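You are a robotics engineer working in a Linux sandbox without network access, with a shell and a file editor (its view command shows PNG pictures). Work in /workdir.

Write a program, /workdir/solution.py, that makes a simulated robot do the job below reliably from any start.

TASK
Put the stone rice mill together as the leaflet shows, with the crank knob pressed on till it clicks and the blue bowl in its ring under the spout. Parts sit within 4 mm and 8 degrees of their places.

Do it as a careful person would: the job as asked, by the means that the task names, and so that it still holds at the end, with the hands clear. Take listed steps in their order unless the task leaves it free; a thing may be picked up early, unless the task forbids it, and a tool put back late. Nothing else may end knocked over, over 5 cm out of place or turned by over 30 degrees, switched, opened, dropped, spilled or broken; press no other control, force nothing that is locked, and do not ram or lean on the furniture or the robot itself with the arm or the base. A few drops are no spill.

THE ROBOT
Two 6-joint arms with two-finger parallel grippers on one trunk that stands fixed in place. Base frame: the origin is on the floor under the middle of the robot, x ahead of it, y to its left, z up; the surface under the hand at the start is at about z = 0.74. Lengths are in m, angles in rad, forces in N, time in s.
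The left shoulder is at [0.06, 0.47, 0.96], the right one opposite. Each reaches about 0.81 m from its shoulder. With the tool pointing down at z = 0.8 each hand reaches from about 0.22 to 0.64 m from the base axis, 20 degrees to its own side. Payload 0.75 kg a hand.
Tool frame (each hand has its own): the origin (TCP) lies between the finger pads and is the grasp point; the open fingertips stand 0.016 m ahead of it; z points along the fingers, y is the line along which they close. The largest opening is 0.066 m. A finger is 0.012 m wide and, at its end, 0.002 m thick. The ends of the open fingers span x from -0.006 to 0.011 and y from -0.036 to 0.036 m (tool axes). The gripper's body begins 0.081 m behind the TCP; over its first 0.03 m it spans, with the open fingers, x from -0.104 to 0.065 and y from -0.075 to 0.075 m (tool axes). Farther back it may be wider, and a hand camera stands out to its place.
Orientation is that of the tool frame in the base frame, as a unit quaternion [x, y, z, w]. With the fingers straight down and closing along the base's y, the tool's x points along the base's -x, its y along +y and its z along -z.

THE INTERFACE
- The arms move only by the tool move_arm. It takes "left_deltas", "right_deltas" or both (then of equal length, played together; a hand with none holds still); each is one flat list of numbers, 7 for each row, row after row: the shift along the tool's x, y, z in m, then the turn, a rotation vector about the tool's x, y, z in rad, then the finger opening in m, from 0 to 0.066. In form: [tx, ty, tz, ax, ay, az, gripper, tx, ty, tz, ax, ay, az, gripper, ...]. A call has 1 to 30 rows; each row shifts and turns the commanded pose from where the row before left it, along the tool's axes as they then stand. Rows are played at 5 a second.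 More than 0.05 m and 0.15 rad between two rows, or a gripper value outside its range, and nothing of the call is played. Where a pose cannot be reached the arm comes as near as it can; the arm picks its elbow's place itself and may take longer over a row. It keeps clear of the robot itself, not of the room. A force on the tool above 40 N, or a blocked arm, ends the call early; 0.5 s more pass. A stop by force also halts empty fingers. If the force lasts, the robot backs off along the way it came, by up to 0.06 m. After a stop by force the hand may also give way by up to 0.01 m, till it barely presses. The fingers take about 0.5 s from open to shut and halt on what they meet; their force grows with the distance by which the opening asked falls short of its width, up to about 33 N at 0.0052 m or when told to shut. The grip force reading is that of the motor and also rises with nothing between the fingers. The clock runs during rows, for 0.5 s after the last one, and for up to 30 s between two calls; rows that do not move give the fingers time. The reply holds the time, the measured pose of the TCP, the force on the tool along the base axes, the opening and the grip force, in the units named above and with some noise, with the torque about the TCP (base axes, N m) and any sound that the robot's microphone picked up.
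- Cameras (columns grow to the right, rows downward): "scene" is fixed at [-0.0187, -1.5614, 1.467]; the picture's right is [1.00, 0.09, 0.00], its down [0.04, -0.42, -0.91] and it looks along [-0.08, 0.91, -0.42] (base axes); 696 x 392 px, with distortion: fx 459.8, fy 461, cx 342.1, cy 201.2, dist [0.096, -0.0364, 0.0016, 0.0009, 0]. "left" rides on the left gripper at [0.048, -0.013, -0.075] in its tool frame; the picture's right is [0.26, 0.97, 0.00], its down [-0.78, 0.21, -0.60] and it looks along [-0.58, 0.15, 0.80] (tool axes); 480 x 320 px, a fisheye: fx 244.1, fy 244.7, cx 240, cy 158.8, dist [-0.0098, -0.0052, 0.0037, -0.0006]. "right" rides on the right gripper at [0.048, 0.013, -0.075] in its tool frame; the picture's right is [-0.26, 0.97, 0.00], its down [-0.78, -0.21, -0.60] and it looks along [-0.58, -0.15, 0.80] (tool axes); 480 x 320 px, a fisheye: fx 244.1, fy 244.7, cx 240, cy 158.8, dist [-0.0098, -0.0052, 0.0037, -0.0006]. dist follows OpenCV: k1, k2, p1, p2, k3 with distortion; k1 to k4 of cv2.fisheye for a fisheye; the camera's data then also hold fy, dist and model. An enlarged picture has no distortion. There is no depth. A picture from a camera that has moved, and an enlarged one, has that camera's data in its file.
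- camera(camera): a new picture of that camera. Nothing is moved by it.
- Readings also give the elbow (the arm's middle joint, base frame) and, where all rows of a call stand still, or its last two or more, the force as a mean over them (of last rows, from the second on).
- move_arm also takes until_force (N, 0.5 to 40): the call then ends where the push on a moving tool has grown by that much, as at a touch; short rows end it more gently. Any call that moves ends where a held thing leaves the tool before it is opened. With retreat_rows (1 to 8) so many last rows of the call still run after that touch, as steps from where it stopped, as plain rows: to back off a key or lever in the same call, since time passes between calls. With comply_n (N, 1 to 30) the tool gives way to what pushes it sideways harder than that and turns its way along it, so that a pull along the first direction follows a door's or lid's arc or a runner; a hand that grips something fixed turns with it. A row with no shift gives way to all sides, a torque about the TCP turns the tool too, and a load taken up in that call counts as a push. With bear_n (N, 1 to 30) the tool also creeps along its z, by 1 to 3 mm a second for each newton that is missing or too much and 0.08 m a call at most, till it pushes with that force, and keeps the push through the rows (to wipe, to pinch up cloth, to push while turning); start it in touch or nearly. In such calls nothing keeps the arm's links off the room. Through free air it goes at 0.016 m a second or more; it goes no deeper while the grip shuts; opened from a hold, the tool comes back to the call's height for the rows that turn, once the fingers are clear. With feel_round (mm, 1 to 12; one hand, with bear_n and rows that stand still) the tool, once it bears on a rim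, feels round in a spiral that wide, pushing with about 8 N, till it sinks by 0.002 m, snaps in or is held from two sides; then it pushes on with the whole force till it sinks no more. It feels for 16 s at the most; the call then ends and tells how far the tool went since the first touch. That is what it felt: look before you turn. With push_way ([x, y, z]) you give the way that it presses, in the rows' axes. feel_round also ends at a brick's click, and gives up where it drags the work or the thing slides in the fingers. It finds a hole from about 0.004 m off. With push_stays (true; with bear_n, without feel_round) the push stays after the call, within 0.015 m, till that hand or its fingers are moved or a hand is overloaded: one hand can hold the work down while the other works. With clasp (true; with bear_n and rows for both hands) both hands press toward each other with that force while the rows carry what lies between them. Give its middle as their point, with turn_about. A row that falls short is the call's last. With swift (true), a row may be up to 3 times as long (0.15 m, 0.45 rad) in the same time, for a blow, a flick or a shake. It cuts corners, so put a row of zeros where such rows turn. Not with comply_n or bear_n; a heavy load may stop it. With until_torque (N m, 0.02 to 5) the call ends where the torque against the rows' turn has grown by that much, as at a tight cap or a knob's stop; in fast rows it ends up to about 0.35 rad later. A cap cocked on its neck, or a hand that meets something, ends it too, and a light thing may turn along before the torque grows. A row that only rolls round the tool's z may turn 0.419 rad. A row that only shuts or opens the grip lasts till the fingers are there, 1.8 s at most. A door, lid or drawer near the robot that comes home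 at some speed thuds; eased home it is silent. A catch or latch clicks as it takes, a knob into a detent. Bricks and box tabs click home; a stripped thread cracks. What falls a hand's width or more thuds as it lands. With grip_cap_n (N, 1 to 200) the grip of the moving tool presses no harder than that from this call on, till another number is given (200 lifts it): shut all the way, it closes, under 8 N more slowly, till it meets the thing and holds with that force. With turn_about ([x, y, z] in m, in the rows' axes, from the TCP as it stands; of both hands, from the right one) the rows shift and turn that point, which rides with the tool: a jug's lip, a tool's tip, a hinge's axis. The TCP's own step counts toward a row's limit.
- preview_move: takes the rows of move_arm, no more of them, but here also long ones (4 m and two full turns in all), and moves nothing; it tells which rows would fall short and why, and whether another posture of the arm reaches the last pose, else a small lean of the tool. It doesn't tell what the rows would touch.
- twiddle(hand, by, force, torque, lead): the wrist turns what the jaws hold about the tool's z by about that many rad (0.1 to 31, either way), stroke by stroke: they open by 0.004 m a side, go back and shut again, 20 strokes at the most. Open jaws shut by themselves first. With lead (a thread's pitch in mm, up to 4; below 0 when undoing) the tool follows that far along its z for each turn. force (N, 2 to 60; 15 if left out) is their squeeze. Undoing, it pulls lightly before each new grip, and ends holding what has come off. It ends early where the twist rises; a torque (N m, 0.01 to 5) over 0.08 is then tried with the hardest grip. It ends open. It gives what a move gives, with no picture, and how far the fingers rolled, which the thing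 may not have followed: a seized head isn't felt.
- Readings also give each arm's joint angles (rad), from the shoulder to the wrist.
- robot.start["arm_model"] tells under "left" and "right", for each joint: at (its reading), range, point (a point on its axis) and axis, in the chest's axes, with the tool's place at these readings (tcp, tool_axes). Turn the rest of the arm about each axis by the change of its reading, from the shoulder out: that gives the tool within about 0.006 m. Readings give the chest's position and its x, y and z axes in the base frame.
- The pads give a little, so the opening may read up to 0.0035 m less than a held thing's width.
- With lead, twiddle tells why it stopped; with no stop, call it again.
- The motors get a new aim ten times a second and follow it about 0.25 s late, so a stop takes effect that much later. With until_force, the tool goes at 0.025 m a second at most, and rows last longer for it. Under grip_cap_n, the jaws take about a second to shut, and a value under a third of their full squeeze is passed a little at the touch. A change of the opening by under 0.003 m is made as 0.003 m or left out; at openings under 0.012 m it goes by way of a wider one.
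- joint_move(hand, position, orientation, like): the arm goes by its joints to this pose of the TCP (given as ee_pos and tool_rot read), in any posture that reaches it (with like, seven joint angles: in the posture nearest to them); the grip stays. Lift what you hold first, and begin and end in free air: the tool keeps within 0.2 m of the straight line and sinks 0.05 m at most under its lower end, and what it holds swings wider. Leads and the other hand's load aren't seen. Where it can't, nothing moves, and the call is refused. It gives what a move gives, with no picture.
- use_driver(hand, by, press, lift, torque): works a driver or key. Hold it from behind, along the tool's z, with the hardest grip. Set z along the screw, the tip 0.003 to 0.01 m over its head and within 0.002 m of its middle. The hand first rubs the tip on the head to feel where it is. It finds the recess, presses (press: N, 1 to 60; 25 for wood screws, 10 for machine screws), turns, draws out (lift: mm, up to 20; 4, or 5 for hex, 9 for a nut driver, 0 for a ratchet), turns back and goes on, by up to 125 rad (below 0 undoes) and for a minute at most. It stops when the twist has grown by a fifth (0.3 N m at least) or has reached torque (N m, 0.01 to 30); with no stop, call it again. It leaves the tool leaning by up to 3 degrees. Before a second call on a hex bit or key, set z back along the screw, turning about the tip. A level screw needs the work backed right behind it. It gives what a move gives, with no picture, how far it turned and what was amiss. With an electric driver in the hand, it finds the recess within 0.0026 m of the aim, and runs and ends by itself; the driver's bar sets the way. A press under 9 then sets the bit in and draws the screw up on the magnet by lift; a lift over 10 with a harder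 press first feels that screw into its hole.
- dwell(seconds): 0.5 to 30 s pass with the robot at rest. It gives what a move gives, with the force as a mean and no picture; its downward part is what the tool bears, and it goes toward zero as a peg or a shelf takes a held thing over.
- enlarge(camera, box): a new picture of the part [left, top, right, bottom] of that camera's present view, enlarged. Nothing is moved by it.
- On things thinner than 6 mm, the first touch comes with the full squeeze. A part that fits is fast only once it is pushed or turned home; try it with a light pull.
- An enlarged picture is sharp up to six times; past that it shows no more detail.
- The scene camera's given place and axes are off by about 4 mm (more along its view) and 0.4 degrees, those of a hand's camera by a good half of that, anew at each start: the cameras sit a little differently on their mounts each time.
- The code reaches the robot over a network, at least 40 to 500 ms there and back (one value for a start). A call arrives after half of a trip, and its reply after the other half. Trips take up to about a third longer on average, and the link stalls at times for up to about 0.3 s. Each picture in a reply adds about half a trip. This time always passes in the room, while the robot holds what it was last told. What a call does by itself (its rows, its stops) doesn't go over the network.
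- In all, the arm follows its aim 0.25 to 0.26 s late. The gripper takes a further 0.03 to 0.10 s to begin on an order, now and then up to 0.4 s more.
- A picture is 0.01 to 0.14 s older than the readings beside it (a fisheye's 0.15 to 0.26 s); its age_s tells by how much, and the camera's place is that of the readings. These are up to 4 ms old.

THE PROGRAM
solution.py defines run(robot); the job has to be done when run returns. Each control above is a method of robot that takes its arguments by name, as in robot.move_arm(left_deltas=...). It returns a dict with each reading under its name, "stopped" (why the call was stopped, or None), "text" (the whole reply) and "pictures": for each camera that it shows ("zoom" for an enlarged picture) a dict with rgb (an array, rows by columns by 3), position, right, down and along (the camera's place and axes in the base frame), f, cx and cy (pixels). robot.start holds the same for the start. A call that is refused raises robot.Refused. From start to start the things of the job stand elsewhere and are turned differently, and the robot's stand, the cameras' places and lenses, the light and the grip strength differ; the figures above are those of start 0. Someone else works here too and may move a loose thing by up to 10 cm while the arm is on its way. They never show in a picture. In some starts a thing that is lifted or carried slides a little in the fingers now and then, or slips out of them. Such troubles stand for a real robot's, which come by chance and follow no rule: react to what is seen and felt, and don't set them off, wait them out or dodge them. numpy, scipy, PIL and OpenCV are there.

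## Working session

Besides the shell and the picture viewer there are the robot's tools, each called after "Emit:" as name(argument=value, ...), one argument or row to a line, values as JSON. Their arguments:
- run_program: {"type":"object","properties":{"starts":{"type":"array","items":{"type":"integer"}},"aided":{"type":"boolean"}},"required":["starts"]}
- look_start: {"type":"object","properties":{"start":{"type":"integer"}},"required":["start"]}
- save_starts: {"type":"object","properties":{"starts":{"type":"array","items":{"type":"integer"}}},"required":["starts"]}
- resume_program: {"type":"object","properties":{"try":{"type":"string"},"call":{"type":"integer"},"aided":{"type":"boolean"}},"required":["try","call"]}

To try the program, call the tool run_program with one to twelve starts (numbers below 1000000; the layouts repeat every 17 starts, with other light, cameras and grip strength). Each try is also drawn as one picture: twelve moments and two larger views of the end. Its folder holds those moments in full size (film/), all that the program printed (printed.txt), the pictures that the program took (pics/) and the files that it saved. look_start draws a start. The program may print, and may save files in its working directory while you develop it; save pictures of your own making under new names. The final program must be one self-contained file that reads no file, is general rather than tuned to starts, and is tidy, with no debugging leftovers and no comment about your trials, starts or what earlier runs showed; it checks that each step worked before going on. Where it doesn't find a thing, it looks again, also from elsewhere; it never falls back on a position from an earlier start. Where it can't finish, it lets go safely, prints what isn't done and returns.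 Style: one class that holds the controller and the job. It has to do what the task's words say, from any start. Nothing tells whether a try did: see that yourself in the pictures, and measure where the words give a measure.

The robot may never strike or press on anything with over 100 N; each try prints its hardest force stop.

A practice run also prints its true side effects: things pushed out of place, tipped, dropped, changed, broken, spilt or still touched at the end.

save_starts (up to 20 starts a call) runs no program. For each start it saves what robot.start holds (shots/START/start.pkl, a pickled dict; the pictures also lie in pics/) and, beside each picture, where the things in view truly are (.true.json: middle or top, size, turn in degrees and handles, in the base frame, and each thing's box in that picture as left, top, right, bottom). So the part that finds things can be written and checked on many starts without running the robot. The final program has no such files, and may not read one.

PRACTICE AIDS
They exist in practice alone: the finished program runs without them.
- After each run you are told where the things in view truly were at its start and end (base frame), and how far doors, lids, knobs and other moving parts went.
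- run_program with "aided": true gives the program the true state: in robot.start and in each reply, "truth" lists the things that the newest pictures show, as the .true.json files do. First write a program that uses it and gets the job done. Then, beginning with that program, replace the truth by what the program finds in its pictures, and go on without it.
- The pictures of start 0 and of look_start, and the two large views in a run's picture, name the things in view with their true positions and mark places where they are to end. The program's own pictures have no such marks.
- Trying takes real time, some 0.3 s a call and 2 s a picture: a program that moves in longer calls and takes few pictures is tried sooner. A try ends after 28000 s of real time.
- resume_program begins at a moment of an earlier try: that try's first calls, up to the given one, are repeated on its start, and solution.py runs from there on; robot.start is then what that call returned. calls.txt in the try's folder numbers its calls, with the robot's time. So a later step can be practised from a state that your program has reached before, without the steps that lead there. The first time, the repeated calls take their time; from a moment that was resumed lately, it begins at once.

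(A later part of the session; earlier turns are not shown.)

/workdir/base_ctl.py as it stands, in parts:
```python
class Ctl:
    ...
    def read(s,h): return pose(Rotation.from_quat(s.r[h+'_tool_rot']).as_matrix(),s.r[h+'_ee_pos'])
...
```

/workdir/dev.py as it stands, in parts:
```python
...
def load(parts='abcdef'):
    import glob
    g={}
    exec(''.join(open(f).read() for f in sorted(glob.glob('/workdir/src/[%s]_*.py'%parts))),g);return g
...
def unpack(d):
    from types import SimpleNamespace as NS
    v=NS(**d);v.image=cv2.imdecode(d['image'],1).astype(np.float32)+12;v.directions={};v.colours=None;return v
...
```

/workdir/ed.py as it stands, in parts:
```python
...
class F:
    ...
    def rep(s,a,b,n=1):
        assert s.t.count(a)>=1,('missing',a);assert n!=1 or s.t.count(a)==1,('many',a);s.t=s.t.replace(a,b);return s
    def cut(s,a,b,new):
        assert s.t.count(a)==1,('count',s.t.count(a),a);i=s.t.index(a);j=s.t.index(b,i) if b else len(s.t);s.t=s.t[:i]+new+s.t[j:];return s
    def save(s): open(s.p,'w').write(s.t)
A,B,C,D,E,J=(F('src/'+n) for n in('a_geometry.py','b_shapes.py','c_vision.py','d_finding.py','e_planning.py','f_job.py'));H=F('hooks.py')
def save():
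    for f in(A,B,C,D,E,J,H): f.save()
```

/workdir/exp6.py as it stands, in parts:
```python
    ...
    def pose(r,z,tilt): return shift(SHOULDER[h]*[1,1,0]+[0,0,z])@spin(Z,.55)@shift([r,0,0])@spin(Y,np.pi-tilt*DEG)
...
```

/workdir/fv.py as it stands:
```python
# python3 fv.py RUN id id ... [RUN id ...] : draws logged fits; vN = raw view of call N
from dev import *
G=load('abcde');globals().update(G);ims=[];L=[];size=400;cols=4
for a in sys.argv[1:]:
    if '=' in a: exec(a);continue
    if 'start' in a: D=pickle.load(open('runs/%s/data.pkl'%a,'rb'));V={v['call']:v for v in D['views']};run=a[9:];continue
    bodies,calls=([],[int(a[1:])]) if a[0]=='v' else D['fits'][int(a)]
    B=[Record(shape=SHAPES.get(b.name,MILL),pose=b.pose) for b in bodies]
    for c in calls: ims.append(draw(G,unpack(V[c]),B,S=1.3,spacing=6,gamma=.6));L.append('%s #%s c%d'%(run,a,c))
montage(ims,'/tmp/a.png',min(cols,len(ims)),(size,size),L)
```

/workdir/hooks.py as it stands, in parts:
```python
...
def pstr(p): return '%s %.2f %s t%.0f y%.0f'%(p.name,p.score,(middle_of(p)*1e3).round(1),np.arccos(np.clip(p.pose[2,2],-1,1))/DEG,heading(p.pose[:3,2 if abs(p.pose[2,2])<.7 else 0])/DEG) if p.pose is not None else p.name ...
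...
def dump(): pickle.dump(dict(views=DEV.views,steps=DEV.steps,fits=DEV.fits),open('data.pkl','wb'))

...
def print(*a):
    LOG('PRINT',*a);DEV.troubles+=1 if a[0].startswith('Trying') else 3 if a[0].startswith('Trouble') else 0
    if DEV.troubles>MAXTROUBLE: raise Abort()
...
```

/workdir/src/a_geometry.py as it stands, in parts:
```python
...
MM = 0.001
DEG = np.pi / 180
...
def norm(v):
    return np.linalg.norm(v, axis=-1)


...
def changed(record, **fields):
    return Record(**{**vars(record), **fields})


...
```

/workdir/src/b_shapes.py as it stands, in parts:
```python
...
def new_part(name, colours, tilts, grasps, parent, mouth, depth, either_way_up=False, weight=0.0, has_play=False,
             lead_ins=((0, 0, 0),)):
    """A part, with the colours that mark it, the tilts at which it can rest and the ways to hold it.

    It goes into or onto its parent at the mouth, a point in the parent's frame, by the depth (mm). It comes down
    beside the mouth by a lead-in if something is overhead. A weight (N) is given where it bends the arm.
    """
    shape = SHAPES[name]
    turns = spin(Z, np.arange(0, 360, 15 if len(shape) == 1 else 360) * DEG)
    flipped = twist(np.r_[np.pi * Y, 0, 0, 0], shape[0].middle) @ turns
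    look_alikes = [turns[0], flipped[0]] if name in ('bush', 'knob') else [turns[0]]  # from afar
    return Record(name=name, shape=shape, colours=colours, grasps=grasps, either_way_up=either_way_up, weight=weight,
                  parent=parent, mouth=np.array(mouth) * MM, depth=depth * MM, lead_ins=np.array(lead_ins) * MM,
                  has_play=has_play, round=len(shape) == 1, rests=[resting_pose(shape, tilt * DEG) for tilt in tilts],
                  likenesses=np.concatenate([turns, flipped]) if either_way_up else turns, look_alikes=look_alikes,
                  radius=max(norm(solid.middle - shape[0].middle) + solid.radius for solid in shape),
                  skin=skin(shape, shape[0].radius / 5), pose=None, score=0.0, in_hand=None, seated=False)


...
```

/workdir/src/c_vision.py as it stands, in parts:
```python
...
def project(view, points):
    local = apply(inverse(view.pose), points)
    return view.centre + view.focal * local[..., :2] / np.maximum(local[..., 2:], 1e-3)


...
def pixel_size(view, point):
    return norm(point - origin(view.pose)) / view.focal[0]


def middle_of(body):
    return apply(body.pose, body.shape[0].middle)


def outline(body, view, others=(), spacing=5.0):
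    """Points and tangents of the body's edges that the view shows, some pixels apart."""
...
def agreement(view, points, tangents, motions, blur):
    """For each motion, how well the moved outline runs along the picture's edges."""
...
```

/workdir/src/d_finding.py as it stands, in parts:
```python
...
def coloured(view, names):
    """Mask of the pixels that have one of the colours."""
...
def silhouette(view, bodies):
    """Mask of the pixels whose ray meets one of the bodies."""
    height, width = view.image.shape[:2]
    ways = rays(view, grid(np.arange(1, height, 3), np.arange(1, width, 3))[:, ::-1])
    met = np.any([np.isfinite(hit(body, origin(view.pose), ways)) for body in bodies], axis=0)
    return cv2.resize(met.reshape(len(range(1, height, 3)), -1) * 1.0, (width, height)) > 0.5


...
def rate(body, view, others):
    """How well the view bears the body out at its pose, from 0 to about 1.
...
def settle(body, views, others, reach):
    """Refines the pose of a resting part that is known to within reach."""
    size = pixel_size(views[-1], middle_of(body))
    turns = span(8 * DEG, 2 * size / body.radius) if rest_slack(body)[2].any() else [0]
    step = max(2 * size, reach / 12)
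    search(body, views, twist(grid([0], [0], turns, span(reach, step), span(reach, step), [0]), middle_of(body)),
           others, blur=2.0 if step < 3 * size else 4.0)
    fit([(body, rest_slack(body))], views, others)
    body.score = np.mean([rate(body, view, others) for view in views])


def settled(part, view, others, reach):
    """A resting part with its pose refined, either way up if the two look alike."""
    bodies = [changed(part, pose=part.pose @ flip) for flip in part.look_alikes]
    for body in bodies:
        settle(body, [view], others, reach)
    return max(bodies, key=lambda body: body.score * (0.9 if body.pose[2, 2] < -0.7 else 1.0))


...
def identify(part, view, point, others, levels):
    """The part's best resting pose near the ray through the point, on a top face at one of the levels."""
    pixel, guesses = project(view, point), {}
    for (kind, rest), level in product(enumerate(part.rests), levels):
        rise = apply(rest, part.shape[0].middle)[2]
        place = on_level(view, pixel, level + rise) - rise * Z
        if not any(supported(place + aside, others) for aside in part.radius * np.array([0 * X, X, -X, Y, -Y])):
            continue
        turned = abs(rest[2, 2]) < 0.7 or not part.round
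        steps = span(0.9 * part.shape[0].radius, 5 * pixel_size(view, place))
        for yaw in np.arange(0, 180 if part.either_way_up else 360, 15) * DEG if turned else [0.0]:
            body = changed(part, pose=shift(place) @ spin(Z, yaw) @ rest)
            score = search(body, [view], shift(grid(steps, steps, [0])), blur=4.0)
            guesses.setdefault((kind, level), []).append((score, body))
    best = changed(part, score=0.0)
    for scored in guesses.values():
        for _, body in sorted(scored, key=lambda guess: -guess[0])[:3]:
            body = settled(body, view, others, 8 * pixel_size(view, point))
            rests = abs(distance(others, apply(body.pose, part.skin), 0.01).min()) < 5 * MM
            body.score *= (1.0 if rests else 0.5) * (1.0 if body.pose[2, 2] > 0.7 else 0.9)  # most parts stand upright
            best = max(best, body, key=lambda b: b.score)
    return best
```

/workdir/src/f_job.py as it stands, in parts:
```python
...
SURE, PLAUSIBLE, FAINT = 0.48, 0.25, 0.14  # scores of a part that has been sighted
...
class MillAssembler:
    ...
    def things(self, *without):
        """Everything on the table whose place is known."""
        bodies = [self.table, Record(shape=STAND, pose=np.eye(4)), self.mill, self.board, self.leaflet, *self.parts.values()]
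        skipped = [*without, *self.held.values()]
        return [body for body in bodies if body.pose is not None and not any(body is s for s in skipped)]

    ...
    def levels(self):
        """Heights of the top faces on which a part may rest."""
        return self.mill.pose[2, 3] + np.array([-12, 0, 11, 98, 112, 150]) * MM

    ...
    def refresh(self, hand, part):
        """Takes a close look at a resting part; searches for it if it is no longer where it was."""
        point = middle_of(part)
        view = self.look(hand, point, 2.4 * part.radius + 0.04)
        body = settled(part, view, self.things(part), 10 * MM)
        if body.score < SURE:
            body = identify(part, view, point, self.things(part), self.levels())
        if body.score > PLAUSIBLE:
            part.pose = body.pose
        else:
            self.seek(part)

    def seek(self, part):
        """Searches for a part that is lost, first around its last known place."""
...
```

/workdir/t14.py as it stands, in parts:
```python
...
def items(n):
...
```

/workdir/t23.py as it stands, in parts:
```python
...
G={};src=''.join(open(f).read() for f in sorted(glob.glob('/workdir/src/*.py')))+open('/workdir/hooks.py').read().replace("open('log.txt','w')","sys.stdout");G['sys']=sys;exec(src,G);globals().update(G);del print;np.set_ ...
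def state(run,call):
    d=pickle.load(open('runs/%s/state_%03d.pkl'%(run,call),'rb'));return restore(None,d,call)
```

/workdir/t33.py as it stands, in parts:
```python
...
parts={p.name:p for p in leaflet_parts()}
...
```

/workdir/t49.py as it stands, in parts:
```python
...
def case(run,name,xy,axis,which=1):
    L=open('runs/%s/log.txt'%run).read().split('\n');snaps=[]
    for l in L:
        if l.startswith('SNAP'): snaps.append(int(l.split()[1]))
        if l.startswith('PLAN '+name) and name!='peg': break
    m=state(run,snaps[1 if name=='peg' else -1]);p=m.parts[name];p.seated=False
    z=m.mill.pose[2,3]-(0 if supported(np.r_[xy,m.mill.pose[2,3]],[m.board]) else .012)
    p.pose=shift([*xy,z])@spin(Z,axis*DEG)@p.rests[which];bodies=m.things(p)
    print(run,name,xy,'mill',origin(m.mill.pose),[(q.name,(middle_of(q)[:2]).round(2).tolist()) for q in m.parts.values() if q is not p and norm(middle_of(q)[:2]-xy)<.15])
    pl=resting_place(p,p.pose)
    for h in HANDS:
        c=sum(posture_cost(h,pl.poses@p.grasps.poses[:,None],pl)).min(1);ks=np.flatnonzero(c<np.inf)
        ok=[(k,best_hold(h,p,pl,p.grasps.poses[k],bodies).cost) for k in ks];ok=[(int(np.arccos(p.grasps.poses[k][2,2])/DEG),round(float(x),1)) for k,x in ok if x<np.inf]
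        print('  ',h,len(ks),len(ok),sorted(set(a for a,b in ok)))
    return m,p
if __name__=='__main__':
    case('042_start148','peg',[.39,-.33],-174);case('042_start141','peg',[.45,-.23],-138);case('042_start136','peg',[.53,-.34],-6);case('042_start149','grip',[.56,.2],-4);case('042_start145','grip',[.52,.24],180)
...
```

```bash
cd /workdir && grep -n -i "bush" runs/044_start164/log.txt | cut -c1-240 | head -80; cat hooks.py | head -150
```

```text
21:    identify#14 bush 0.80 [ 487.6 -479.2  759.1] t0 y0 cpu 1.0
32:   bush 1.00 [ 487.6 -479.2  759.1] t0 y0 
82:    review#23 bush 0.65 [ 487.9 -477.8  759. ] t0 y0
148:    review#32 bush 0.72 [ 487.4 -477.7  759.2] t0 y0
152:PLAN bush right cost 2.0 5 seat t=318 cpu 0.3
153:  SEEK bush [ 0.49 -0.48  0.76]
156:    identify#36 bush 0.47 [ 536.4 -454.2  759.2] t180 y180 cpu 2.2
157:    identify#37 bush 0.47 [ 536.1 -454.2  759.3] t180 y180 cpu 2.2
158:    identify#38 bush 0.47 [ 536.2 -454.3  759.3] t180 y180 cpu 2.1
160:    identify#39 bush 0.47 [ 537.8 -454.2  759.2] t180 y180 cpu 2.3
161:    identify#40 bush 0.53 [ 538.6 -454.1  759.1] t0 y0 cpu 2.1
163:   bush 1.00 [ 538.6 -454.1  759.1] t0 y0
164:  refresh#41 bush 1.00 [ 538.6 -454.1  759.1] t0 y0 cpu 15.4
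166:    review#42 bush 0.59 [ 538.5 -454.7  758.9] t0 y0
170:PLAN bush right cost 2.0 5 seat t=353 cpu 0.3
171:    identify#46 bush 0.36 [ 534.2 -455.2  764.4] t92 y59 cpu 3.2
172:  refresh#47 bush 1.00 [ 534.2 -455.2  764.4] t92 y59 cpu 3.8
175:    review#48 bush 0.39 [ 532.4 -455.   763.7] t96 y70
179:PLAN bush right cost 5.5 42 seat t=369 cpu 6.8
180:    identify#52 bush 0.48 [ 545.3 -443.9  764.4] t88 y134 cpu 2.4
181:  refresh#53 bush 1.00 [ 545.3 -443.9  764.4] t88 y134 cpu 3.7
184:    review#54 bush 0.39 [ 535.2 -452.2  764. ] t87 y132
194:PLAN bush right cost 4.8 43 seat t=401 cpu 5.9
195:    identify#60 bush 0.46 [ 531.5 -444.9  764.1] t90 y-160 cpu 2.9
196:  refresh#61 bush 1.00 [ 531.5 -444.9  764.1] t90 y-160 cpu 4.5
199:    review#62 bush 0.48 [ 531.8 -453.9  765. ] t87 y-168
204:PLAN bush right cost 5.9 40 seat t=423 cpu 8.0
205:    identify#67 bush 0.42 [ 530.  -457.2  762.4] t91 y-93 cpu 2.5
206:  refresh#68 bush 1.00 [ 530.  -457.2  762.4] t91 y-93 cpu 3.9
209:    review#69 bush 0.49 [ 534.2 -451.7  762.7] t91 y-91
214:PLAN bush right cost 5.6 31 seat t=448 cpu 8.2
215:    identify#74 bush 0.57 [ 536.8 -455.6  758.2] t0 y0 cpu 2.4
216:  refresh#75 bush 1.00 [ 536.8 -455.6  758.2] t0 y0 cpu 3.5
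219:    review#76 bush 0.59 [ 539.  -455.1  758.1] t0 y0
224:PLAN bush right cost 2.0 5 seat t=473 cpu 0.3
225:  refresh#81 bush 1.00 [ 538.3 -453.5  757.7] t0 y0 cpu 0.4
241:  load#82 c308 bush 0.85 slid [-0.1  0.8  0.7] [ 0.   0.3 -0. ] tilt 1.5 | tgt 0.87/98 [0.3 1.  0.3] rel [-3.1 -2.9 28. ] cpu 0.2
249:  load#83 c317 bush 0.85 slid [ 0.   0.3 -0.1] [ 0.1  0.1 -0. ] tilt 0.2 | tgt 0.87/87 [0.  1.4 0.6] rel [-1.   0.8 13.9] cpu 0.2
272:  load#84 c339 bush 0.82 slid [-0.1 -0.3 -0. ] [ 0.7 -0.1 -0.1] tilt 0.8 | tgt 0.85/57 [0.9 2.  0.5] rel [ -0.5  -0.1 -21.6] cpu 0.3
275:  confirm#85 bush 0.84/248 0.83 [-0.3  0.2 -0.1] True
276:PRINT Trouble: the bush does not get to its seat.


# ======================= DEV HOOKS =======================
import pickle, time as _time, traceback, os
_log=open('log.txt','w')
def LOG(*a):
    with np.printoptions(precision=2,suppress=True,linewidth=200): _log.write(' '.join(map(str,a))+'\n');_log.flush()
def pack(v):
    d=dict(vars(v));d['image']=cv2.imencode('.jpg',np.clip(v.image-12+.5,0,255).astype(np.uint8),[cv2.IMWRITE_JPEG_QUALITY,97,cv2.IMWRITE_JPEG_SAMPLING_FACTOR,cv2.IMWRITE_JPEG_SAMPLING_FACTOR_444])[1];d['directions']={};d['colours']=None;return d
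DEV=Record(views=[],calls=0,steps=[],depth=0,fits=[],m=None)
class Spy:
    def __init__(s,r): s.r=r;s.start=r.start;s.Refused=r.Refused
    def __getattr__(s,n):
        def call(**k):
            DEV.calls+=1
            out=getattr(s.r,n)(**k)
            if out.get('stopped'): LOG('  STOP',out['stopped'])
            for line in out.get('text','').split('\n'):
                if any(w in line.lower() for w in('sound','click','snap','thud','heard','short','cannot','could not')): LOG('  TEXT',line[:200])
            if 'truth' in out: DEV.truth=out['truth']
            return out
        return call
def lite(b): return Record(name=getattr(b,'name','mill'),pose=b.pose,match=getattr(b,'match',0),seen=getattr(b,'seen',0))
def snapshot(m,tag):
    d={k:v for k,v in vars(m).items() if k not in('robot','lens','readings') and not callable(v)}
    d['parts']={n:{k:getattr(p,k) for k in('pose','score','in_hand','seated')} for n,p in m.parts.items()};d['held']={h:p and p.name for h,p in m.held.items()}
    for k in('table','mill','board','leaflet'): d[k]=d[k].pose
    d['lens']={h:{**{k:l[k] for k in('cx','cy','f')},'rgb':np.zeros((320,480,0))} for h,l in m.lens.items()};d['readings']={k:v for k,v in m.readings.items() if k not in('pictures','truth')}
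    pickle.dump(d,open('state_%03d.pkl'%DEV.calls,'wb'));LOG('SNAP',DEV.calls,tag)
def restore(robot,d,calls):
    m=MillAssembler.__new__(MillAssembler);vars(m).update(d);m.robot=robot;DEV.calls=calls
    m.parts={p.name:p for p in leaflet_parts()}
    for n,p in m.parts.items(): vars(p).update(d['parts'][n])
    m.held={h:m.parts.get(n) for h,n in d['held'].items()}
    m.table=Record(shape=[block((150,1000),(-1000,1000),(-40,0))],pose=d['table']);m.mill=Record(shape=MILL,pose=d['mill'],round=False,seated=True);m.board=Record(shape=BOARD_WITH_MARGIN,pose=d['board']);m.leaflet=Record(shape=LEAFLET,pose=d['leaflet'])
    return m
def trace(name,before=None,after=None):
    f=getattr(MillAssembler,name)
    def g(m,*a,**k):
        if before: before(m,*a,**k)
        t=_time.process_time()
        try: r=f(m,*a,**k)
        except RuntimeError as e:
            if not hasattr(e,'told'): e.told=1;LOG('  RAISE',name,e)
            raise
        DEV.cpu=_time.process_time()-t
        if after: after(m,r,*a,**k)
        return r
    setattr(MillAssembler,name,g)
def pstr(p): return '%s %.2f %s t%.0f y%.0f'%(p.name,p.score,(middle_of(p)*1e3).round(1),np.arccos(np.clip(p.pose[2,2],-1,1))/DEG,heading(p.pose[:3,2 if abs(p.pose[2,2])<.7 else 0])/DEG) if p.pose is not None else p.name+' none'
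def tstr(T): return '%.0f%s'%(np.arccos(-T[2,2])/DEG,'^' if T[2,0]>.02 else '')
def a_look(m,v,*a): v.call=DEV.calls;DEV.views.append(pack(v))
def a_step(m,r,h,w,adv=0,*a,**k):
    e=m.miss(h,w)
    DEV.steps.append(dict(call=DEV.calls,hand=h,want=w,tool=m.tool(h),aim=m.aimed(h),t=m.readings['time'],force=m.readings[h+'_ft_force'],held=m.held[h] and m.held[h].name))
    R=spin(Z,-heading(origin(w)-SHOULDER[h]));g=gap(m.tool(h),m.aimed(h))
    LOG('    s%d err'%DEV.calls,(rotate(R,e[3:])*1e3).round(1),(rotate(R,e[:3])/DEG).round(1),'aim',(rotate(R,g[3:])*1e3).round(1),'F',rotate(R,np.array(m.readings[h+'_ft_force'])).round(0))
_fit=fit
def fit(loose,views,*a,**k):
    _fit(loose,views,*a,**k);DEV.fit=([lite(b) for b,_ in loose],[v.call for v in views if hasattr(v,'call')])
def b_load(m,h,*a): DEV.ih=m.held[h].in_hand
def a_load(m,r,h,views,*tg):
    p=m.held[h];DEV.fits.append(([lite(b) for b in(p,*r)],[v.call for v in views]));g=gap(DEV.ih,p.in_hand)
    LOG('  load#%d c%d %s %.2f slid'%(len(DEV.fits)-1,DEV.calls,p.name,p.match),(g[3:]*1e3).round(1),(g[:3]/DEG).round(1),'tilt %.1f'%(np.arccos(min(1,p.pose[2,2]))/DEG),*[x for t in r for x in('| tgt %.2f/%d'%(t.match,t.seen),((apply(t.pose,p.mouth)-apply(t.source.pose,p.mouth))*1e3).round(1),'rel',((origin(p.pose)-apply(t.pose,p.mouth))*1e3).round(1))],'cpu %.1f'%DEV.cpu)
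def a_refresh(m,r,h,p): DEV.fits.append(([lite(p)],[DEV.views[-1]['call']]));LOG('  refresh#%d'%(len(DEV.fits)-1),pstr(p),'cpu %.1f'%DEV.cpu)
_identify=identify
def identify(part,view,*a):
    t=_time.process_time();b=_identify(part,view,*a)
    if b.score>0: DEV.fits.append(([lite(b)],[view.call]));LOG('    identify#%d'%(len(DEV.fits)-1),pstr(b),'cpu %.1f'%(_time.process_time()-t))
    return b
trace('look',None,a_look);trace('steer',None,a_step);trace('sight_load',b_load,a_load);trace('refresh',None,a_refresh)
trace('calibrate',None,lambda m,r:LOG('calibrated',DEV.calls,origin(m.mill.pose)*1e3,heading(m.mill.pose[:3,0])/DEG,'cpu %.0f'%DEV.cpu))
trace('find_board',None,lambda m,r:LOG('board',DEV.calls,origin(m.board.pose)*1e3,heading(m.board.pose[:3,0])/DEG,'cpu %.0f'%DEV.cpu))
trace('scan',lambda m,h,t,s,**k:LOG('  scan',DEV.calls,h,t));trace('survey',lambda m:DEV.__setattr__('sc',[p for p in m.parts.values() if p.score<1]),lambda m,r:DEV.sc and LOG('surveyed',DEV.calls,'cpu %.0f'%DEV.cpu,*['\n   '+pstr(p) for p in DEV.sc]))
trace('review',lambda m:snapshot(m,''));trace('seek',lambda m,p:LOG('  SEEK',p.name,middle_of(p)));trace('plan',None,lambda m,r,p:LOG('PLAN',p.name,r.take.hand,'cost %.1f'%r.cost,tstr(r.take.tool),'drag' if r.place.dragged else 'seat' if r.place.seat else origin(r.place.poses[0]),'t=%.0f cpu %.1f'%(m.readings['time'],DEV.cpu)))
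trace('set_fingers',None,lambda m,r,h,o:LOG('  fingers',DEV.calls,'%.1f -> %.1f  %.0fN'%(o*1e3,m.width(h)*1e3,m.readings[h+'_finger_force'])))
trace('press',lambda m,*a:LOG('    press'),lambda m,r,*a:LOG('  pressed c%d to %.1f'%(DEV.calls,r*1e3)));trace('wiggle',lambda m,h,r:LOG('  wiggle %.1f'%(r*1e3)))
trace('approach',None,lambda m,r,h,g,*a,**k:LOG('  approached c%d'%DEV.calls,(m.miss(h,g)[3:]*1e3).round(1)))
trace('insert',lambda m,h,o,l:DEV.__setattr__('hand',h) or LOG(' insert',DEV.calls,tstr(o.tool),joints(h,o.tool)));trace('set_down',lambda m,h,o:LOG(' set_down',DEV.calls,tstr(o.tool)))
trace('watch',None,lambda m,r,h,t,*a:LOG('  watch',len(r),'%.2f'%norm(origin(m.camera_on(other(h),m.tool(other(h))))-t)))
for n in('travel','check_grip','sight_seat','pick'): trace(n)
def dump(): pickle.dump(dict(views=DEV.views,steps=DEV.steps,fits=DEV.fits),open('data.pkl','wb'))

def fake_survey(m):
    T={};exec(open('/workdir/truth_dev.py').read(),T);tr={t['name']:t for t in T['TRUTH'][int(os.getcwd().split('start')[-1].split('/')[0])%17]}
    N={'peg':'pivot peg','bush':'bronze bush','stone':'top stone','pin':'crank pin','grip':'crank grip','knob':'crank knob','hopper':'rice hopper','bowl':'small blue bowl'}
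    t=tr['mill base'];G=m.mill.pose@inverse(shift([*t['centre'][:2],0.752])@spin(Z,t['yaw']*DEG)@shift([-0.0575,0,0]))
    b=tr['mill board'];board=Record(shape=BOARD,pose=shift([*b['centre'][:2],.752])@spin(Z,b['yaw']*DEG));m.board.pose=m.leaflet.pose=G@board.pose
    for n,p in m.parts.items():
        t=tr[N[n]];tilt=t['tilt'] if t['tilt']>5 else 0;rest=min(p.rests,key=lambda r:abs(np.arccos(r[2,2])/DEG-tilt))
        c=np.array(t['centre']);c[2]=.752 if supported(c*[1,1,0]+.752*Z,[board]) else .74
        if n=='hopper' and tilt: t=dict(t,yaw=-90)
        p.pose=G@shift(c)@spin(Z,(t['yaw']-90*(tilt>0))*DEG)@rest@shift([-0.0175*(n=='stone'),0,0]);p.score=1.0

trace('travel',None,lambda m,r,h,g:m.held[h] and LOG('  carried c%d'%DEV.calls,(gap(m.tool(h),g)[3:]*1e3).round(1),joints(h,m.tool(h))))
trace('push_bar',lambda m,a:LOG(' push_bar c%d %.1f'%(DEV.calls,a/DEG)),lambda m,r,a:LOG('  pushed'))
def a_stone(m,r,h,x): DEV.fits.append(DEV.fit);LOG('  stone#%d c%d left %.1f match %.2f'%(len(DEV.fits)-1,DEV.calls,r/DEG,DEV.fit[0][0].match))
trace('sight_stone',None,a_stone)

def a_play(m,r,h,poses,*a):
    if m.load[h]<0: LOG('  bear c%d %.0f N z %.1f'%(DEV.calls,m.load[h],m.tool(h)[2,3]*1e3),(origin(m.tool(h))[:2]*1e3).round(1),np.array(m.readings[h+'_ft_force']),m.clicked)
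trace('play',None,a_play)
trace('rise',lambda m,h,z:DEV.__setattr__('z0',m.tool(h)[2,3]),lambda m,r,h,z:LOG('    rose %.0f of %.0f'%((m.tool(h)[2,3]-DEV.z0)*1e3,z*1e3)))

class Abort(Exception): pass
DEV.troubles=0
def print(*a):
    LOG('PRINT',*a);DEV.troubles+=1 if a[0].startswith('Trying') else 3 if a[0].startswith('Trouble') else 0
    if DEV.troubles>MAXTROUBLE: raise Abort()
MAXTROUBLE=8
def a_confirm(m,r,p,h): DEV.fits.append(DEV.fit);b,par=DEV.fit[0];LOG('  confirm#%d %s %.2f/%d %.2f'%(len(DEV.fits)-1,p.name,b.match,b.seen,par.match),((origin(b.pose)-origin(m.seat_pose(p,par)))*1e3).round(1),p.seated)
trace('confirm',None,a_confirm)
_settle=settle
def settle(body,views,others,reach):
    _settle(body,views,others,reach)
    if reach==8*MM: DEV.fits.append(DEV.fit);LOG('    review#%d'%(len(DEV.fits)-1),pstr(body))

_bp=best_poke
def best_poke(*a):
    h,t=_bp(*a);LOG('  poke',h,(apply(t,[.002,0,FINGER_TIP])*1e3).round(),t[:3,2].round(2));return h,t
```

```bash
cd /workdir && export OMP_NUM_THREADS=1 && python3 fv.py size=380 cols=4 044_start164 40 46 52 60 67 74 81 76
```

```text
(no output)
```

View /tmp/a.png

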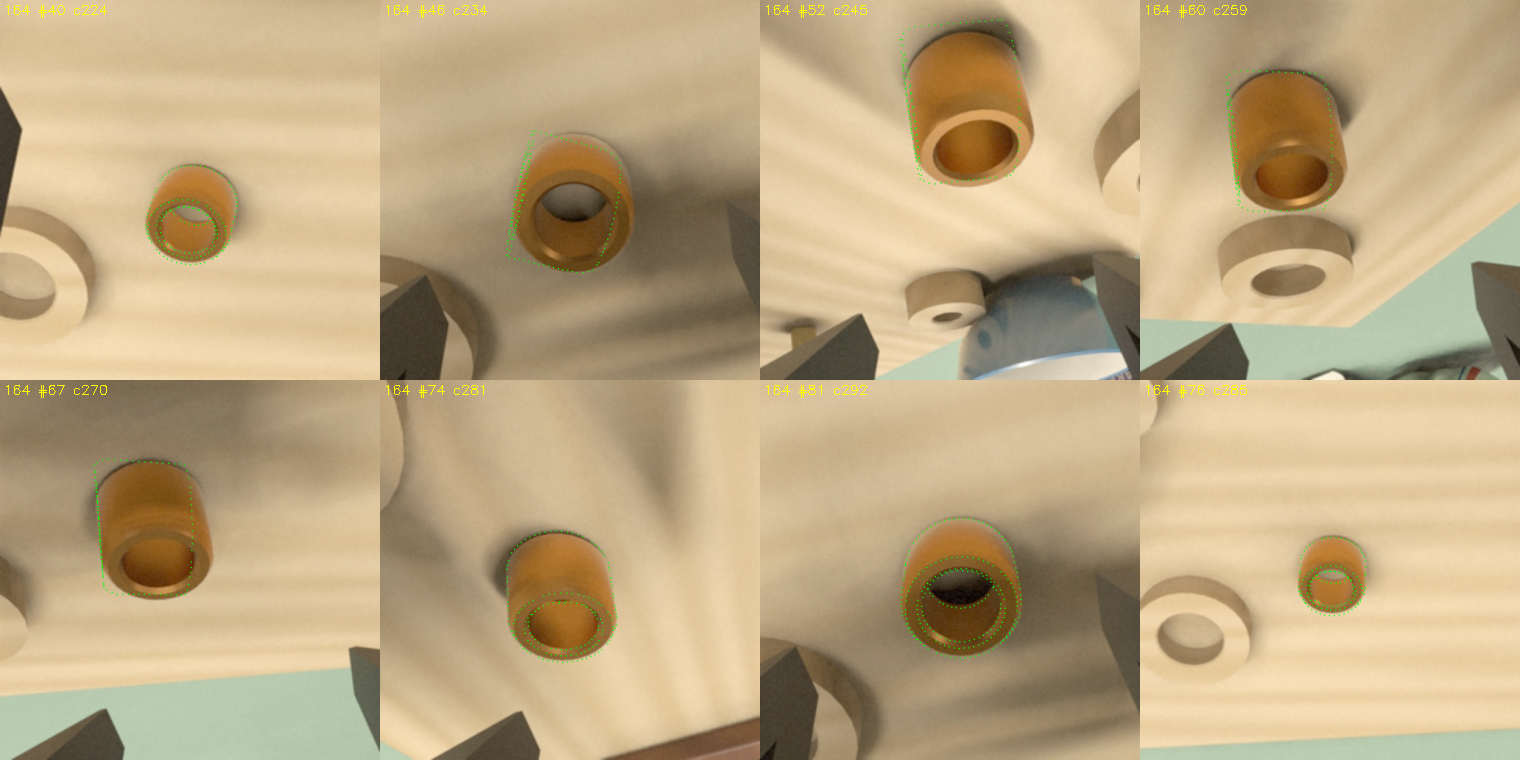

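```bash
cd /workdir && cat t23.py | head -40; cat fv.py | head -40; ls runs/044_start164/*.pkl | head -30
```

```text
from dev import *
import glob
G={};src=''.join(open(f).read() for f in sorted(glob.glob('/workdir/src/*.py')))+open('/workdir/hooks.py').read().replace("open('log.txt','w')","sys.stdout");G['sys']=sys;exec(src,G);globals().update(G);del print;np.set_printoptions(precision=3)
def state(run,call):
    d=pickle.load(open('runs/%s/state_%03d.pkl'%(run,call),'rb'));return restore(None,d,call)
# python3 fv.py RUN id id ... [RUN id ...] : draws logged fits; vN = raw view of call N
from dev import *
G=load('abcde');globals().update(G);ims=[];L=[];size=400;cols=4
for a in sys.argv[1:]:
    if '=' in a: exec(a);continue
    if 'start' in a: D=pickle.load(open('runs/%s/data.pkl'%a,'rb'));V={v['call']:v for v in D['views']};run=a[9:];continue
    bodies,calls=([],[int(a[1:])]) if a[0]=='v' else D['fits'][int(a)]
    B=[Record(shape=SHAPES.get(b.name,MILL),pose=b.pose) for b in bodies]
    for c in calls: ims.append(draw(G,unpack(V[c]),B,S=1.3,spacing=6,gamma=.6));L.append('%s #%s c%d'%(run,a,c))
montage(ims,'/tmp/a.png',min(cols,len(ims)),(size,size),L)
runs/044_start164/data.pkl
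runs/044_start164/state_050.pkl
runs/044_start164/state_128.pkl
runs/044_start164/state_199.pkl
runs/044_start164/state_224.pkl
runs/044_start164/state_234.pkl
runs/044_start164/state_245.pkl
runs/044_start164/state_259.pkl
runs/044_start164/state_270.pkl
runs/044_start164/state_281.pkl
runs/044_start164/state_349.pkl
runs/044_start164/state_390.pkl
runs/044_start164/state_459.pkl
runs/044_start164/state_522.pkl
runs/044_start164/state_593.pkl
runs/044_start164/state_659.pkl
runs/044_start164/state_715.pkl
runs/044_start164/state_801.pkl
```

```bash
cd /workdir && export OMP_NUM_THREADS=1 && cat > t50.py <<'E'
from t23 import *
run='044_start164'
D=pickle.load(open('runs/%s/data.pkl'%run,'rb'));V={v['call']:v for v in D['views']}
m=state(run,224);p=m.parts['bush'];good=p.pose.copy()
print('levels',m.levels(),pstr(p))
for c in (224,234,245,259,270,281,292):
    v=unpack(V[c]);v.call=c
    others=m.things(p)
    for flip in p.look_alikes:
        b=changed(p,pose=good@flip)
        settle(b,[v],others,10*MM)
        points, tangents = outline(b, v, others)
        e=agreement(v,points,tangents,np.eye(4)[None],1.0)[0]/len(points)
        ways_mask=coloured(v,b.colours)
        sil=silhouette(v,[b])
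        print(c,pstr(b),'match %.2f edges %.2f filled %.2f'%(b.match,e,(ways_mask&sil).sum()/sil.sum()),'px %.2f mm'%(pixel_size(v,middle_of(b))*1e3))
E
python3 t50.py
```

```text
levels [0.738 0.75  0.761 0.848 0.862 0.9  ] bush 1.00 [ 538.6 -454.1  759.1] t0 y0
224 bush 0.53 [ 538.6 -454.2  759.1] t0 y0 match 0.86 edges 0.56 filled 0.94 px 0.25 mm
224 bush 0.46 [ 538.4 -454.3  759. ] t180 y180 match 0.68 edges 0.48 filled 0.91 px 0.25 mm
234 bush 0.27 [ 538.7 -453.6  758.1] t0 y0 match 0.88 edges 0.26 filled 0.91 px 0.18 mm
234 bush 0.27 [ 538.5 -453.6  758.7] t180 y180 match 0.76 edges 0.27 filled 0.87 px 0.18 mm
245 bush 0.42 [ 540.5 -454.2  757.9] t0 y0 match 0.87 edges 0.42 filled 0.94 px 0.20 mm
245 bush 0.40 [ 540.4 -454.   757.9] t180 y180 match 0.67 edges 0.41 filled 0.93 px 0.20 mm
259 bush 0.35 [ 538.7 -452.8  757.8] t0 y0 match 0.87 edges 0.34 filled 0.94 px 0.21 mm
259 bush 0.37 [ 538.3 -452.2  757.9] t180 y180 match 0.72 edges 0.38 filled 0.92 px 0.21 mm
270 bush 0.32 [ 537.7 -453.7  757.8] t0 y0 match 0.88 edges 0.33 filled 0.95 px 0.21 mm
270 bush 0.39 [ 536.8 -453.7  758.2] t180 y180 match 0.68 edges 0.40 filled 0.93 px 0.21 mm
281 bush 0.55 [ 536.9 -455.6  758.2] t0 y0 match 0.86 edges 0.56 filled 0.95 px 0.21 mm
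281 bush 0.44 [ 536.6 -456.2  758.4] t180 y180 match 0.65 edges 0.45 filled 0.94 px 0.21 mm
292 bush 0.26 [ 538.7 -453.5  758.1] t0 y0 match 0.88 edges 0.27 filled 0.92 px 0.18 mm
292 bush 0.29 [ 538.3 -453.3  758.9] t180 y180 match 0.76 edges 0.28 filled 0.87 px 0.18 mm
```

```bash
cd /workdir && export OMP_NUM_THREADS=1 && nproc && cat > t51.py <<'E'
from t23 import *
import re,multiprocessing as mp
ident=G['_identify']
def work(run):
    out=[]
    try: D=pickle.load(open('runs/%s/data.pkl'%run,'rb'))
    except Exception: return out
    V={v['call']:v for v in D['views']};L=open('runs/%s/log.txt'%run).read().split('\n');snap=None
    for i,l in enumerate(L):
        if l.startswith('SNAP'): snap=int(l.split()[1])
        mm=re.match(r'  refresh#(\d+) (\w+)',l)
        if not mm or not L[i+1].startswith('    s'): continue
        bodies,calls=D['fits'][int(mm[1])];name=mm[2]
        if name=='stone': continue
        m=state(run,snap);p=m.parts[name];p.pose=bodies[0].pose
        if any(q.pose is None for q in m.parts.values()):
            nxt=[int(x.split()[1]) for x in L[i:] if x.startswith('SNAP')]
            if not nxt: continue
            m2=state(run,nxt[0])
            for n,q in m.parts.items():
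                if q.pose is None: q.pose=m2.parts[n].pose
        v=unpack(V[calls[0]]);v.call=calls[0];others=m.things(p)
        if norm(project(v,middle_of(p))-v.centre)>150: continue
        res=[]
        for flip in p.look_alikes:
            b=changed(p,pose=p.pose@flip);G['_settle'](b,[v],others,10*MM);res.append(('own' if not len(res) else 'flip',b.score,b.match,b.seen))
        for rest in p.rests:
            t=np.arccos(rest[2,2]);t0=np.arccos(np.clip(p.pose[2,2],-1,1))
            if abs(t-t0)<.5 or len(p.look_alikes)>1 and abs(t+t0-np.pi)<.5 or p.either_way_up and abs(t+t0-np.pi)<.5: continue
            b=ident(changed(p,rests=[rest]),v,middle_of(p),others,m.levels())
            if b.score>0: res.append(('t%.0f'%(t/DEG),b.score,b.match,b.seen))
        out.append((run,int(mm[1]),name,round(np.arccos(np.clip(p.pose[2,2],-1,1))/DEG),res))
    return out
if __name__=='__main__':
    runs=[r for r in sorted(os.listdir('runs')) if r[:3] in('038','042','044')]
    with mp.Pool(6) as P: R=sum(P.map(work,runs,1),[])
    pickle.dump(R,open('t51.pkl','wb'));print(len(R))
E
timeout 570 python3 t51.py 2>&1 | grep -v "^SNAP\|review#" | tail -5
```

```text
1
48
```

```bash
cd /workdir && nproc && sed -i 's/if norm(project(v,middle_of(p))-v.centre)>150: continue/if not in_picture(v,project(v,middle_of(p)),30): continue/' t51.py && grep -h -A1 "refresh#" runs/044_start160/log.txt | cut -c1-120 | head -20; python3 -c "
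import pickle
R=pickle.load(open('/workdir/t51.pkl','rb'))
import collections;print(collections.Counter(r[0] for r in R))"
```

```text
2
  refresh#16 peg 1.00 [ 392.1 -237.6  775.6] t0 y30 cpu 0.3
    s89 err [  0.4   0.3 -33.6] [-0.1  0.   0.1] aim [2.4 1.3 2.3] F [ 2. -0.  4.]
--
  refresh#23 peg 1.00 [408.1  17.8 775.5] t0 y-75 cpu 0.3
    s134 err [ -0.9  -0.4 -29.6] [-0.3 -0.1 -0.2] aim [ 3.3 -0.6  6.1] F [-10.  -2.   2.]
--
  refresh#33 bush 1.00 [ 592.9 -381.3  762.4] t0 y15 cpu 0.4
    s197 err [  0.1   0.4 -30.3] [-0.2  0.1 -0. ] aim [ 5.3 -0.3  5.4] F [-2. -0.  4.]
--
  refresh#39 bush 1.00 [407.8  18.5 761.8] t0 y-15 cpu 0.4
    s242 err [ -0.9  -1.  -30.1] [ 0.2 -0.2 -0.2] aim [ 3.1 -2.3  5.4] F [-6.  0.  4.]
--
  refresh#48 stone 1.00 [652.2 267.1 771.4] t0 y168 cpu 0.8
    s300 err [ -3.1  -0.1 -32.2] [ 0.1  0.2 -0.1] aim [ 0.4 -1.1  3.9] F [2. 1. 5.]
--
  refresh#75 pin 1.00 [ 426.9 -383.8  786.2] t0 y-30 cpu 0.2
    s486 err [  1.1  -0.1 -65.1] [-0.1 -0.3  0.2] aim [2.5 0.4 1.4] F [ 2. -0.  4.]
--
  refresh#79 pin 1.00 [407.9  33.1 797.8] t0 y-45 cpu 0.2
    s531 err [ -3.3   0.6 -63.2] [0.1 0.2 0.4] aim [ 0.9 -0.   3.1] F [ 1. -1.  4.]
Counter({'038_start134': 4, '044_start168': 4, '042_start149': 3, '042_start151': 3, '044_start157': 3, '044_start162': 3, '038_start111': 2, '038_start115': 2, '038_start123': 2, '042_start136': 2, '042_start145': 2, '044_start166': 2, '038_start110': 1, '038_start120': 1, '038_start129': 1, '038_start130': 1, '042_start138': 1, '042_start139': 1, '042_start141': 1, '042_start142': 1, '042_start148': 1, '042_start152': 1, '044_start154': 1, '044_start158': 1, '044_start163': 1, '044_start164': 1, '044_start167': 1, '044_start169': 1})
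```

```bash
cd /workdir && export OMP_NUM_THREADS=1 && sed -i 's/mp.Pool(6)/mp.Pool(2)/' t51.py && timeout 575 python3 t51.py 2>&1 | grep -v "^SNAP\|review#" | tail -5; python3 - <<'E'
import pickle,numpy as np,collections
R=pickle.load(open('/workdir/t51.pkl','rb'))
by=collections.defaultdict(list)
for run,i,name,tilt,res in R: by[name,(tilt+20)//45*45].append((run,i,res))
for k,rows in sorted(by.items()):
    own=np.array([r[2][0][1:3] for r in rows]);print(k,len(rows),'own score',np.percentile(own[:,0],[0,10,50]).round(2),'match',np.percentile(own[:,1],[0,10,50]).round(2))
    kinds={x[0] for r in rows for x in r[2][1:]}
    for kd in sorted(kinds):
        a=np.array([(x[1]/max(r[2][0][1],.01),x[2]/r[2][0][2],x[2]) for r in rows for x in r[2][1:] if x[0]==kd])
        print('     ',kd,len(a),'score ratio',np.percentile(a[:,0],[50,90,100]).round(2),'match ratio',np.percentile(a[:,1],[50,90,100]).round(2),'match',np.percentile(a[:,2],[50,90,100]).round(2))
E
```

```text
316
('bowl', 0) 35 own score [0.63 0.74 0.91] match [0.86 0.89 0.91]
('bush', 0) 43 own score [0.5  0.57 0.68] match [0.84 0.85 0.87]
      flip 43 score ratio [0.76 0.88 1.  ] match ratio [0.82 0.88 0.9 ] match [0.72 0.76 0.78]
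      t90 43 score ratio [0.55 0.67 0.75] match ratio [0.68 0.74 0.78] match [0.59 0.65 0.67]
('bush', 90) 3 own score [0.71 0.73 0.83] match [0.78 0.79 0.82]
      flip 3 score ratio [0.91 0.92 0.92] match ratio [0.96 0.97 0.97] match [0.79 0.8  0.8 ]
      t0 3 score ratio [0.36 0.36 0.36] match ratio [0.56 0.64 0.66] match [0.46 0.53 0.54]
      t180 3 score ratio [0.28 0.42 0.46] match ratio [0.66 0.68 0.69] match [0.54 0.54 0.54]
('grip', 0) 38 own score [0.57 0.68 0.81] match [0.84 0.87 0.9 ]
      t90 38 score ratio [0.31 0.36 0.41] match ratio [0.6  0.69 0.77] match [0.53 0.61 0.68]
('hopper', 0) 38 own score [0.53 0.71 0.81] match [0.81 0.84 0.88]
      t180 37 score ratio [0.11 0.18 0.19] match ratio [0.48 0.62 0.71] match [0.43 0.55 0.61]
      t74 38 score ratio [0.33 0.41 0.48] match ratio [0.59 0.7  0.82] match [0.52 0.61 0.71]
('hopper', 90) 9 own score [0.54 0.55 0.63] match [0.81 0.82 0.87]
      t0 9 score ratio [0.21 0.3  0.38] match ratio [0.44 0.53 0.58] match [0.37 0.47 0.5 ]
      t180 9 score ratio [0.22 0.32 0.33] match ratio [0.46 0.6  0.6 ] match [0.4  0.49 0.5 ]
('knob', 0) 32 own score [0.62 0.7  0.78] match [0.82 0.85 0.88]
      flip 32 score ratio [0.33 0.42 0.52] match ratio [0.81 0.88 0.9 ] match [0.72 0.75 0.76]
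      t90 32 score ratio [0.41 0.47 0.59] match ratio [0.66 0.73 0.75] match [0.56 0.64 0.66]
('knob', 90) 3 own score [0.73 0.73 0.74] match [0.88 0.88 0.88]
      flip 3 score ratio [0.73 0.76 0.77] match ratio [0.87 0.92 0.93] match [0.77 0.83 0.84]
      t0 3 score ratio [0.3  0.33 0.34] match ratio [0.6  0.63 0.64] match [0.53 0.56 0.57]
      t180 3 score ratio [0.35 0.37 0.37] match ratio [0.62 0.64 0.65] match [0.55 0.58 0.59]
('knob', 180) 6 own score [0.64 0.64 0.71] match [0.8  0.82 0.84]
      flip 6 score ratio [0.5  0.57 0.59] match ratio [0.75 0.85 0.87] match [0.62 0.73 0.74]
      t90 6 score ratio [0.4  0.51 0.59] match ratio [0.59 0.73 0.73] match [0.5  0.61 0.64]
('peg', 0) 28 own score [0.37 0.58 0.75] match [0.82 0.84 0.87]
      t90 28 score ratio [0.48 0.66 0.82] match ratio [0.67 0.8  0.84] match [0.58 0.69 0.71]
('peg', 90) 23 own score [0.76 0.77 0.84] match [0.85 0.86 0.89]
      t0 22 score ratio [0.27 0.32 0.34] match ratio [0.53 0.65 0.67] match [0.48 0.58 0.59]
('pin', 0) 58 own score [0.41 0.51 0.65] match [0.78 0.82 0.87]
      t95 58 score ratio [0.34 0.48 0.78] match ratio [0.56 0.67 0.77] match [0.48 0.58 0.64]
```

```bash
cd /workdir && export OMP_NUM_THREADS=1 && rm -rf src_c10a && cp -r src src_c10a && cat > e1.py <<'E'
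from ed import *
B.rep("pose=None, score=0.0, in_hand=None, seated=False)","pose=None, score=0.0, match=0.0, in_hand=None, seated=False)")
D.rep('''def settled(part, view, others, reach):''','''def merit(body):
    """What tells the true one among a part's poses; most parts stand upright."""
    return body.score * body.match ** 2 * (1.0 if body.pose[2, 2] > 0.7 else 0.9) if body.score else 0.0


def settled(part, view, others, reach):''')
D.rep("    return max(bodies, key=lambda body: body.score * (0.9 if body.pose[2, 2] < -0.7 else 1.0))","    return max(bodies, key=merit)")
D.rep('''            body.score *= (1.0 if rests else 0.5) * (1.0 if body.pose[2, 2] > 0.7 else 0.9)  # most parts stand upright
            best = max(best, body, key=lambda b: b.score)''','''            body.score *= 1.0 if rests else 0.5
            best = max(best, body, key=merit)''')
J.rep('''        if body.score < SURE:
            body = identify(part, view, point, self.things(part), self.levels())
        if body.score > PLAUSIBLE:
            part.pose = body.pose
        else:
            self.seek(part)
''','''        if body.score < (FAINT if body.match > 0.8 else SURE):
            body = identify(part, view, point, self.things(part), self.levels())
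            if body.score < PLAUSIBLE:
                return self.seek(part)
        part.pose = body.pose
''')
save()
E
cat ed.py; python3 e1.py; diff -r src src_c10a
```

```text
# helper for editing src files
class F:
    def __init__(s,p): s.p='/workdir/'+p;s.t=open(s.p).read()
    def rep(s,a,b,n=1):
        assert s.t.count(a)>=1,('missing',a);assert n!=1 or s.t.count(a)==1,('many',a);s.t=s.t.replace(a,b);return s
    def cut(s,a,b,new):
        assert s.t.count(a)==1,('count',s.t.count(a),a);i=s.t.index(a);j=s.t.index(b,i) if b else len(s.t);s.t=s.t[:i]+new+s.t[j:];return s
    def save(s): open(s.p,'w').write(s.t)
A,B,C,D,E,J=(F('src/'+n) for n in('a_geometry.py','b_shapes.py','c_vision.py','d_finding.py','e_planning.py','f_job.py'));H=F('hooks.py')
def save():
    for f in(A,B,C,D,E,J,H): f.save()
diff -r src/b_shapes.py src_c10a/b_shapes.py
216c216
<                   skin=skin(shape, shape[0].radius / 5), pose=None, score=0.0, match=0.0, in_hand=None, seated=False)
---
>                   skin=skin(shape, shape[0].radius / 5), pose=None, score=0.0, in_hand=None, seated=False)
diff -r src/d_finding.py src_c10a/d_finding.py
152,156d151
< def merit(body):
<     """What tells the true one among a part's poses; most parts stand upright."""
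<     return body.score * body.match ** 2 * (1.0 if body.pose[2, 2] > 0.7 else 0.9) if body.score else 0.0
< 
< 
162c157
<     return max(bodies, key=merit)
---
>     return max(bodies, key=lambda body: body.score * (0.9 if body.pose[2, 2] < -0.7 else 1.0))
190,191c185,186
<             body.score *= 1.0 if rests else 0.5
<             best = max(best, body, key=merit)
---
>             body.score *= (1.0 if rests else 0.5) * (1.0 if body.pose[2, 2] > 0.7 else 0.9)  # most parts stand upright
>             best = max(best, body, key=lambda b: b.score)
diff -r src/f_job.py src_c10a/f_job.py
408c408
<         if body.score < (FAINT if body.match > 0.8 else SURE):
---
>         if body.score < SURE:
410,412c410,413
<             if body.score < PLAUSIBLE:
<                 return self.seek(part)
<         part.pose = body.pose
---
>         if body.score > PLAUSIBLE:
>             part.pose = body.pose
>         else:
>             self.seek(part)
```

```bash
cd /workdir && export OMP_NUM_THREADS=1 && cat > e1.py <<'E'
from ed import *
D.rep('''    body.score = np.mean([rate(body, view, others) for view in views])
''','''    likelihood = 1.0 if body.pose[2, 2] > 0.7 else 0.9  # most parts stand upright
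    body.score = likelihood * np.mean([rate(body, view, others) for view in views])
''')
D.cut("def merit(body):","def settled(",'''def merit(body):
    """What tells the true one among a part's poses: its score, and how closely its outline fits."""
    return body.score * body.match ** 2


''')
save()
E
python3 e1.py; cat > t52.py <<'E'
from t23 import *
import re,multiprocessing as mp
ident=G['_identify']
def tilt(T): return round(np.arccos(np.clip(T[2,2],-1,1))/DEG)
def work(run):
    out=[]
    try: D=pickle.load(open('runs/%s/data.pkl'%run,'rb'))
    except Exception: return out
    V={v['call']:v for v in D['views']};L=open('runs/%s/log.txt'%run).read().split('\n')
    snaps=[int(l.split()[1]) for l in L if l.startswith('SNAP')]
    m=state(run,snaps[1])
    for l in L:
        if l.startswith('PLAN'): break
        mm=re.match(r'    identify#(\d+) (\w+) ([\d.]+)',l)
        if not mm or float(mm[3])<.25: continue
        bodies,calls=D['fits'][int(mm[1])];name=mm[2]
        p=m.parts[name];old=changed(p,pose=bodies[0].pose)
        v=unpack(V[calls[0]]);v.call=calls[0]
        b=ident(p,v,middle_of(old),m.things(p),m.levels())
        out.append((run,int(mm[1]),name,float(mm[3]),tilt(old.pose),round(b.score,2),round(b.match,2),tilt(b.pose),(norm(middle_of(b)-middle_of(old))*1e3).round(1),tilt(p.pose),(norm(middle_of(p)-middle_of(old))*1e3).round(1)))
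    return out
if __name__=='__main__':
    runs=[r for r in sorted(os.listdir('runs')) if r[:3] in('042','044')]
    with mp.Pool(2) as P: R=sum(P.map(work,runs,1),[])
    print(len(R))
    for r in R:
        if abs(r[4]-r[7])>20 or r[8]>3 or r[3]>.48>r[5]: print(r)
E
timeout 575 python3 t52.py 2>&1 | grep -v "^SNAP\|review#" | tail -40
```

```text
225
('042_start141', 11, 'hopper', 0.28, 0, np.float64(0.28), np.float64(0.44), 0, np.float64(13.9), 0, np.float64(394.0))
('042_start142', 14, 'hopper', 0.31, 0, np.float64(0.27), np.float64(0.57), 70, np.float64(44.0), 0, np.float64(414.5))
('042_start142', 15, 'hopper', 0.27, 79, np.float64(0.7), np.float64(0.87), 0, np.float64(72.2), 0, np.float64(73.7))
('042_start144', 4, 'hopper', 0.32, 76, np.float64(0.23), np.float64(0.64), 73, np.float64(26.3), 0, np.float64(334.6))
('042_start148', 5, 'hopper', 0.34, 72, np.float64(0.17), np.float64(0.69), 70, np.float64(31.6), 0, np.float64(297.0))
('042_start148', 7, 'bush', 0.55, 180, np.float64(0.55), np.float64(0.86), 0, np.float64(1.4), 180, np.float64(0.0))
('042_start149', 1, 'hopper', 0.42, 71, np.float64(0.16), np.float64(0.66), 71, np.float64(15.4), 0, np.float64(493.6))
('044_start157', 15, 'hopper', 0.29, 74, np.float64(0.27), np.float64(0.55), 73, np.float64(51.6), 73, np.float64(44.7))
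('044_start157', 28, 'hopper', 0.28, 82, np.float64(0.1), np.float64(0.4), 76, np.float64(4.4), 73, np.float64(1040.1))
('044_start157', 44, 'hopper', 0.59, 73, np.float64(0.46), np.float64(0.64), 70, np.float64(9.9), 73, np.float64(0.0))
('044_start158', 9, 'hopper', 0.33, 75, np.float64(0.3), np.float64(0.8), 0, np.float64(19.5), 75, np.float64(0.0))
('044_start158', 30, 'hopper', 0.27, 74, np.float64(0.17), np.float64(0.77), 0, np.float64(63.1), 75, np.float64(48.2))
('044_start158', 37, 'hopper', 0.26, 81, np.float64(0.15), np.float64(0.43), 76, np.float64(19.4), 75, np.float64(321.9))
('044_start160', 7, 'bush', 0.48, 0, np.float64(0.54), np.float64(0.85), 92, np.float64(9.3), 0, np.float64(1.8))
('044_start163', 3, 'hopper', 0.26, 0, np.float64(0.22), np.float64(0.64), 73, np.float64(59.4), 73, np.float64(39.2))
('044_start164', 15, 'hopper', 0.32, 71, np.float64(0.29), np.float64(0.39), 74, np.float64(4.2), 0, np.float64(336.3))
('044_start166', 9, 'peg', 0.79, 90, np.float64(0.72), np.float64(0.84), 89, np.float64(3.9), 0, np.float64(518.0))
```

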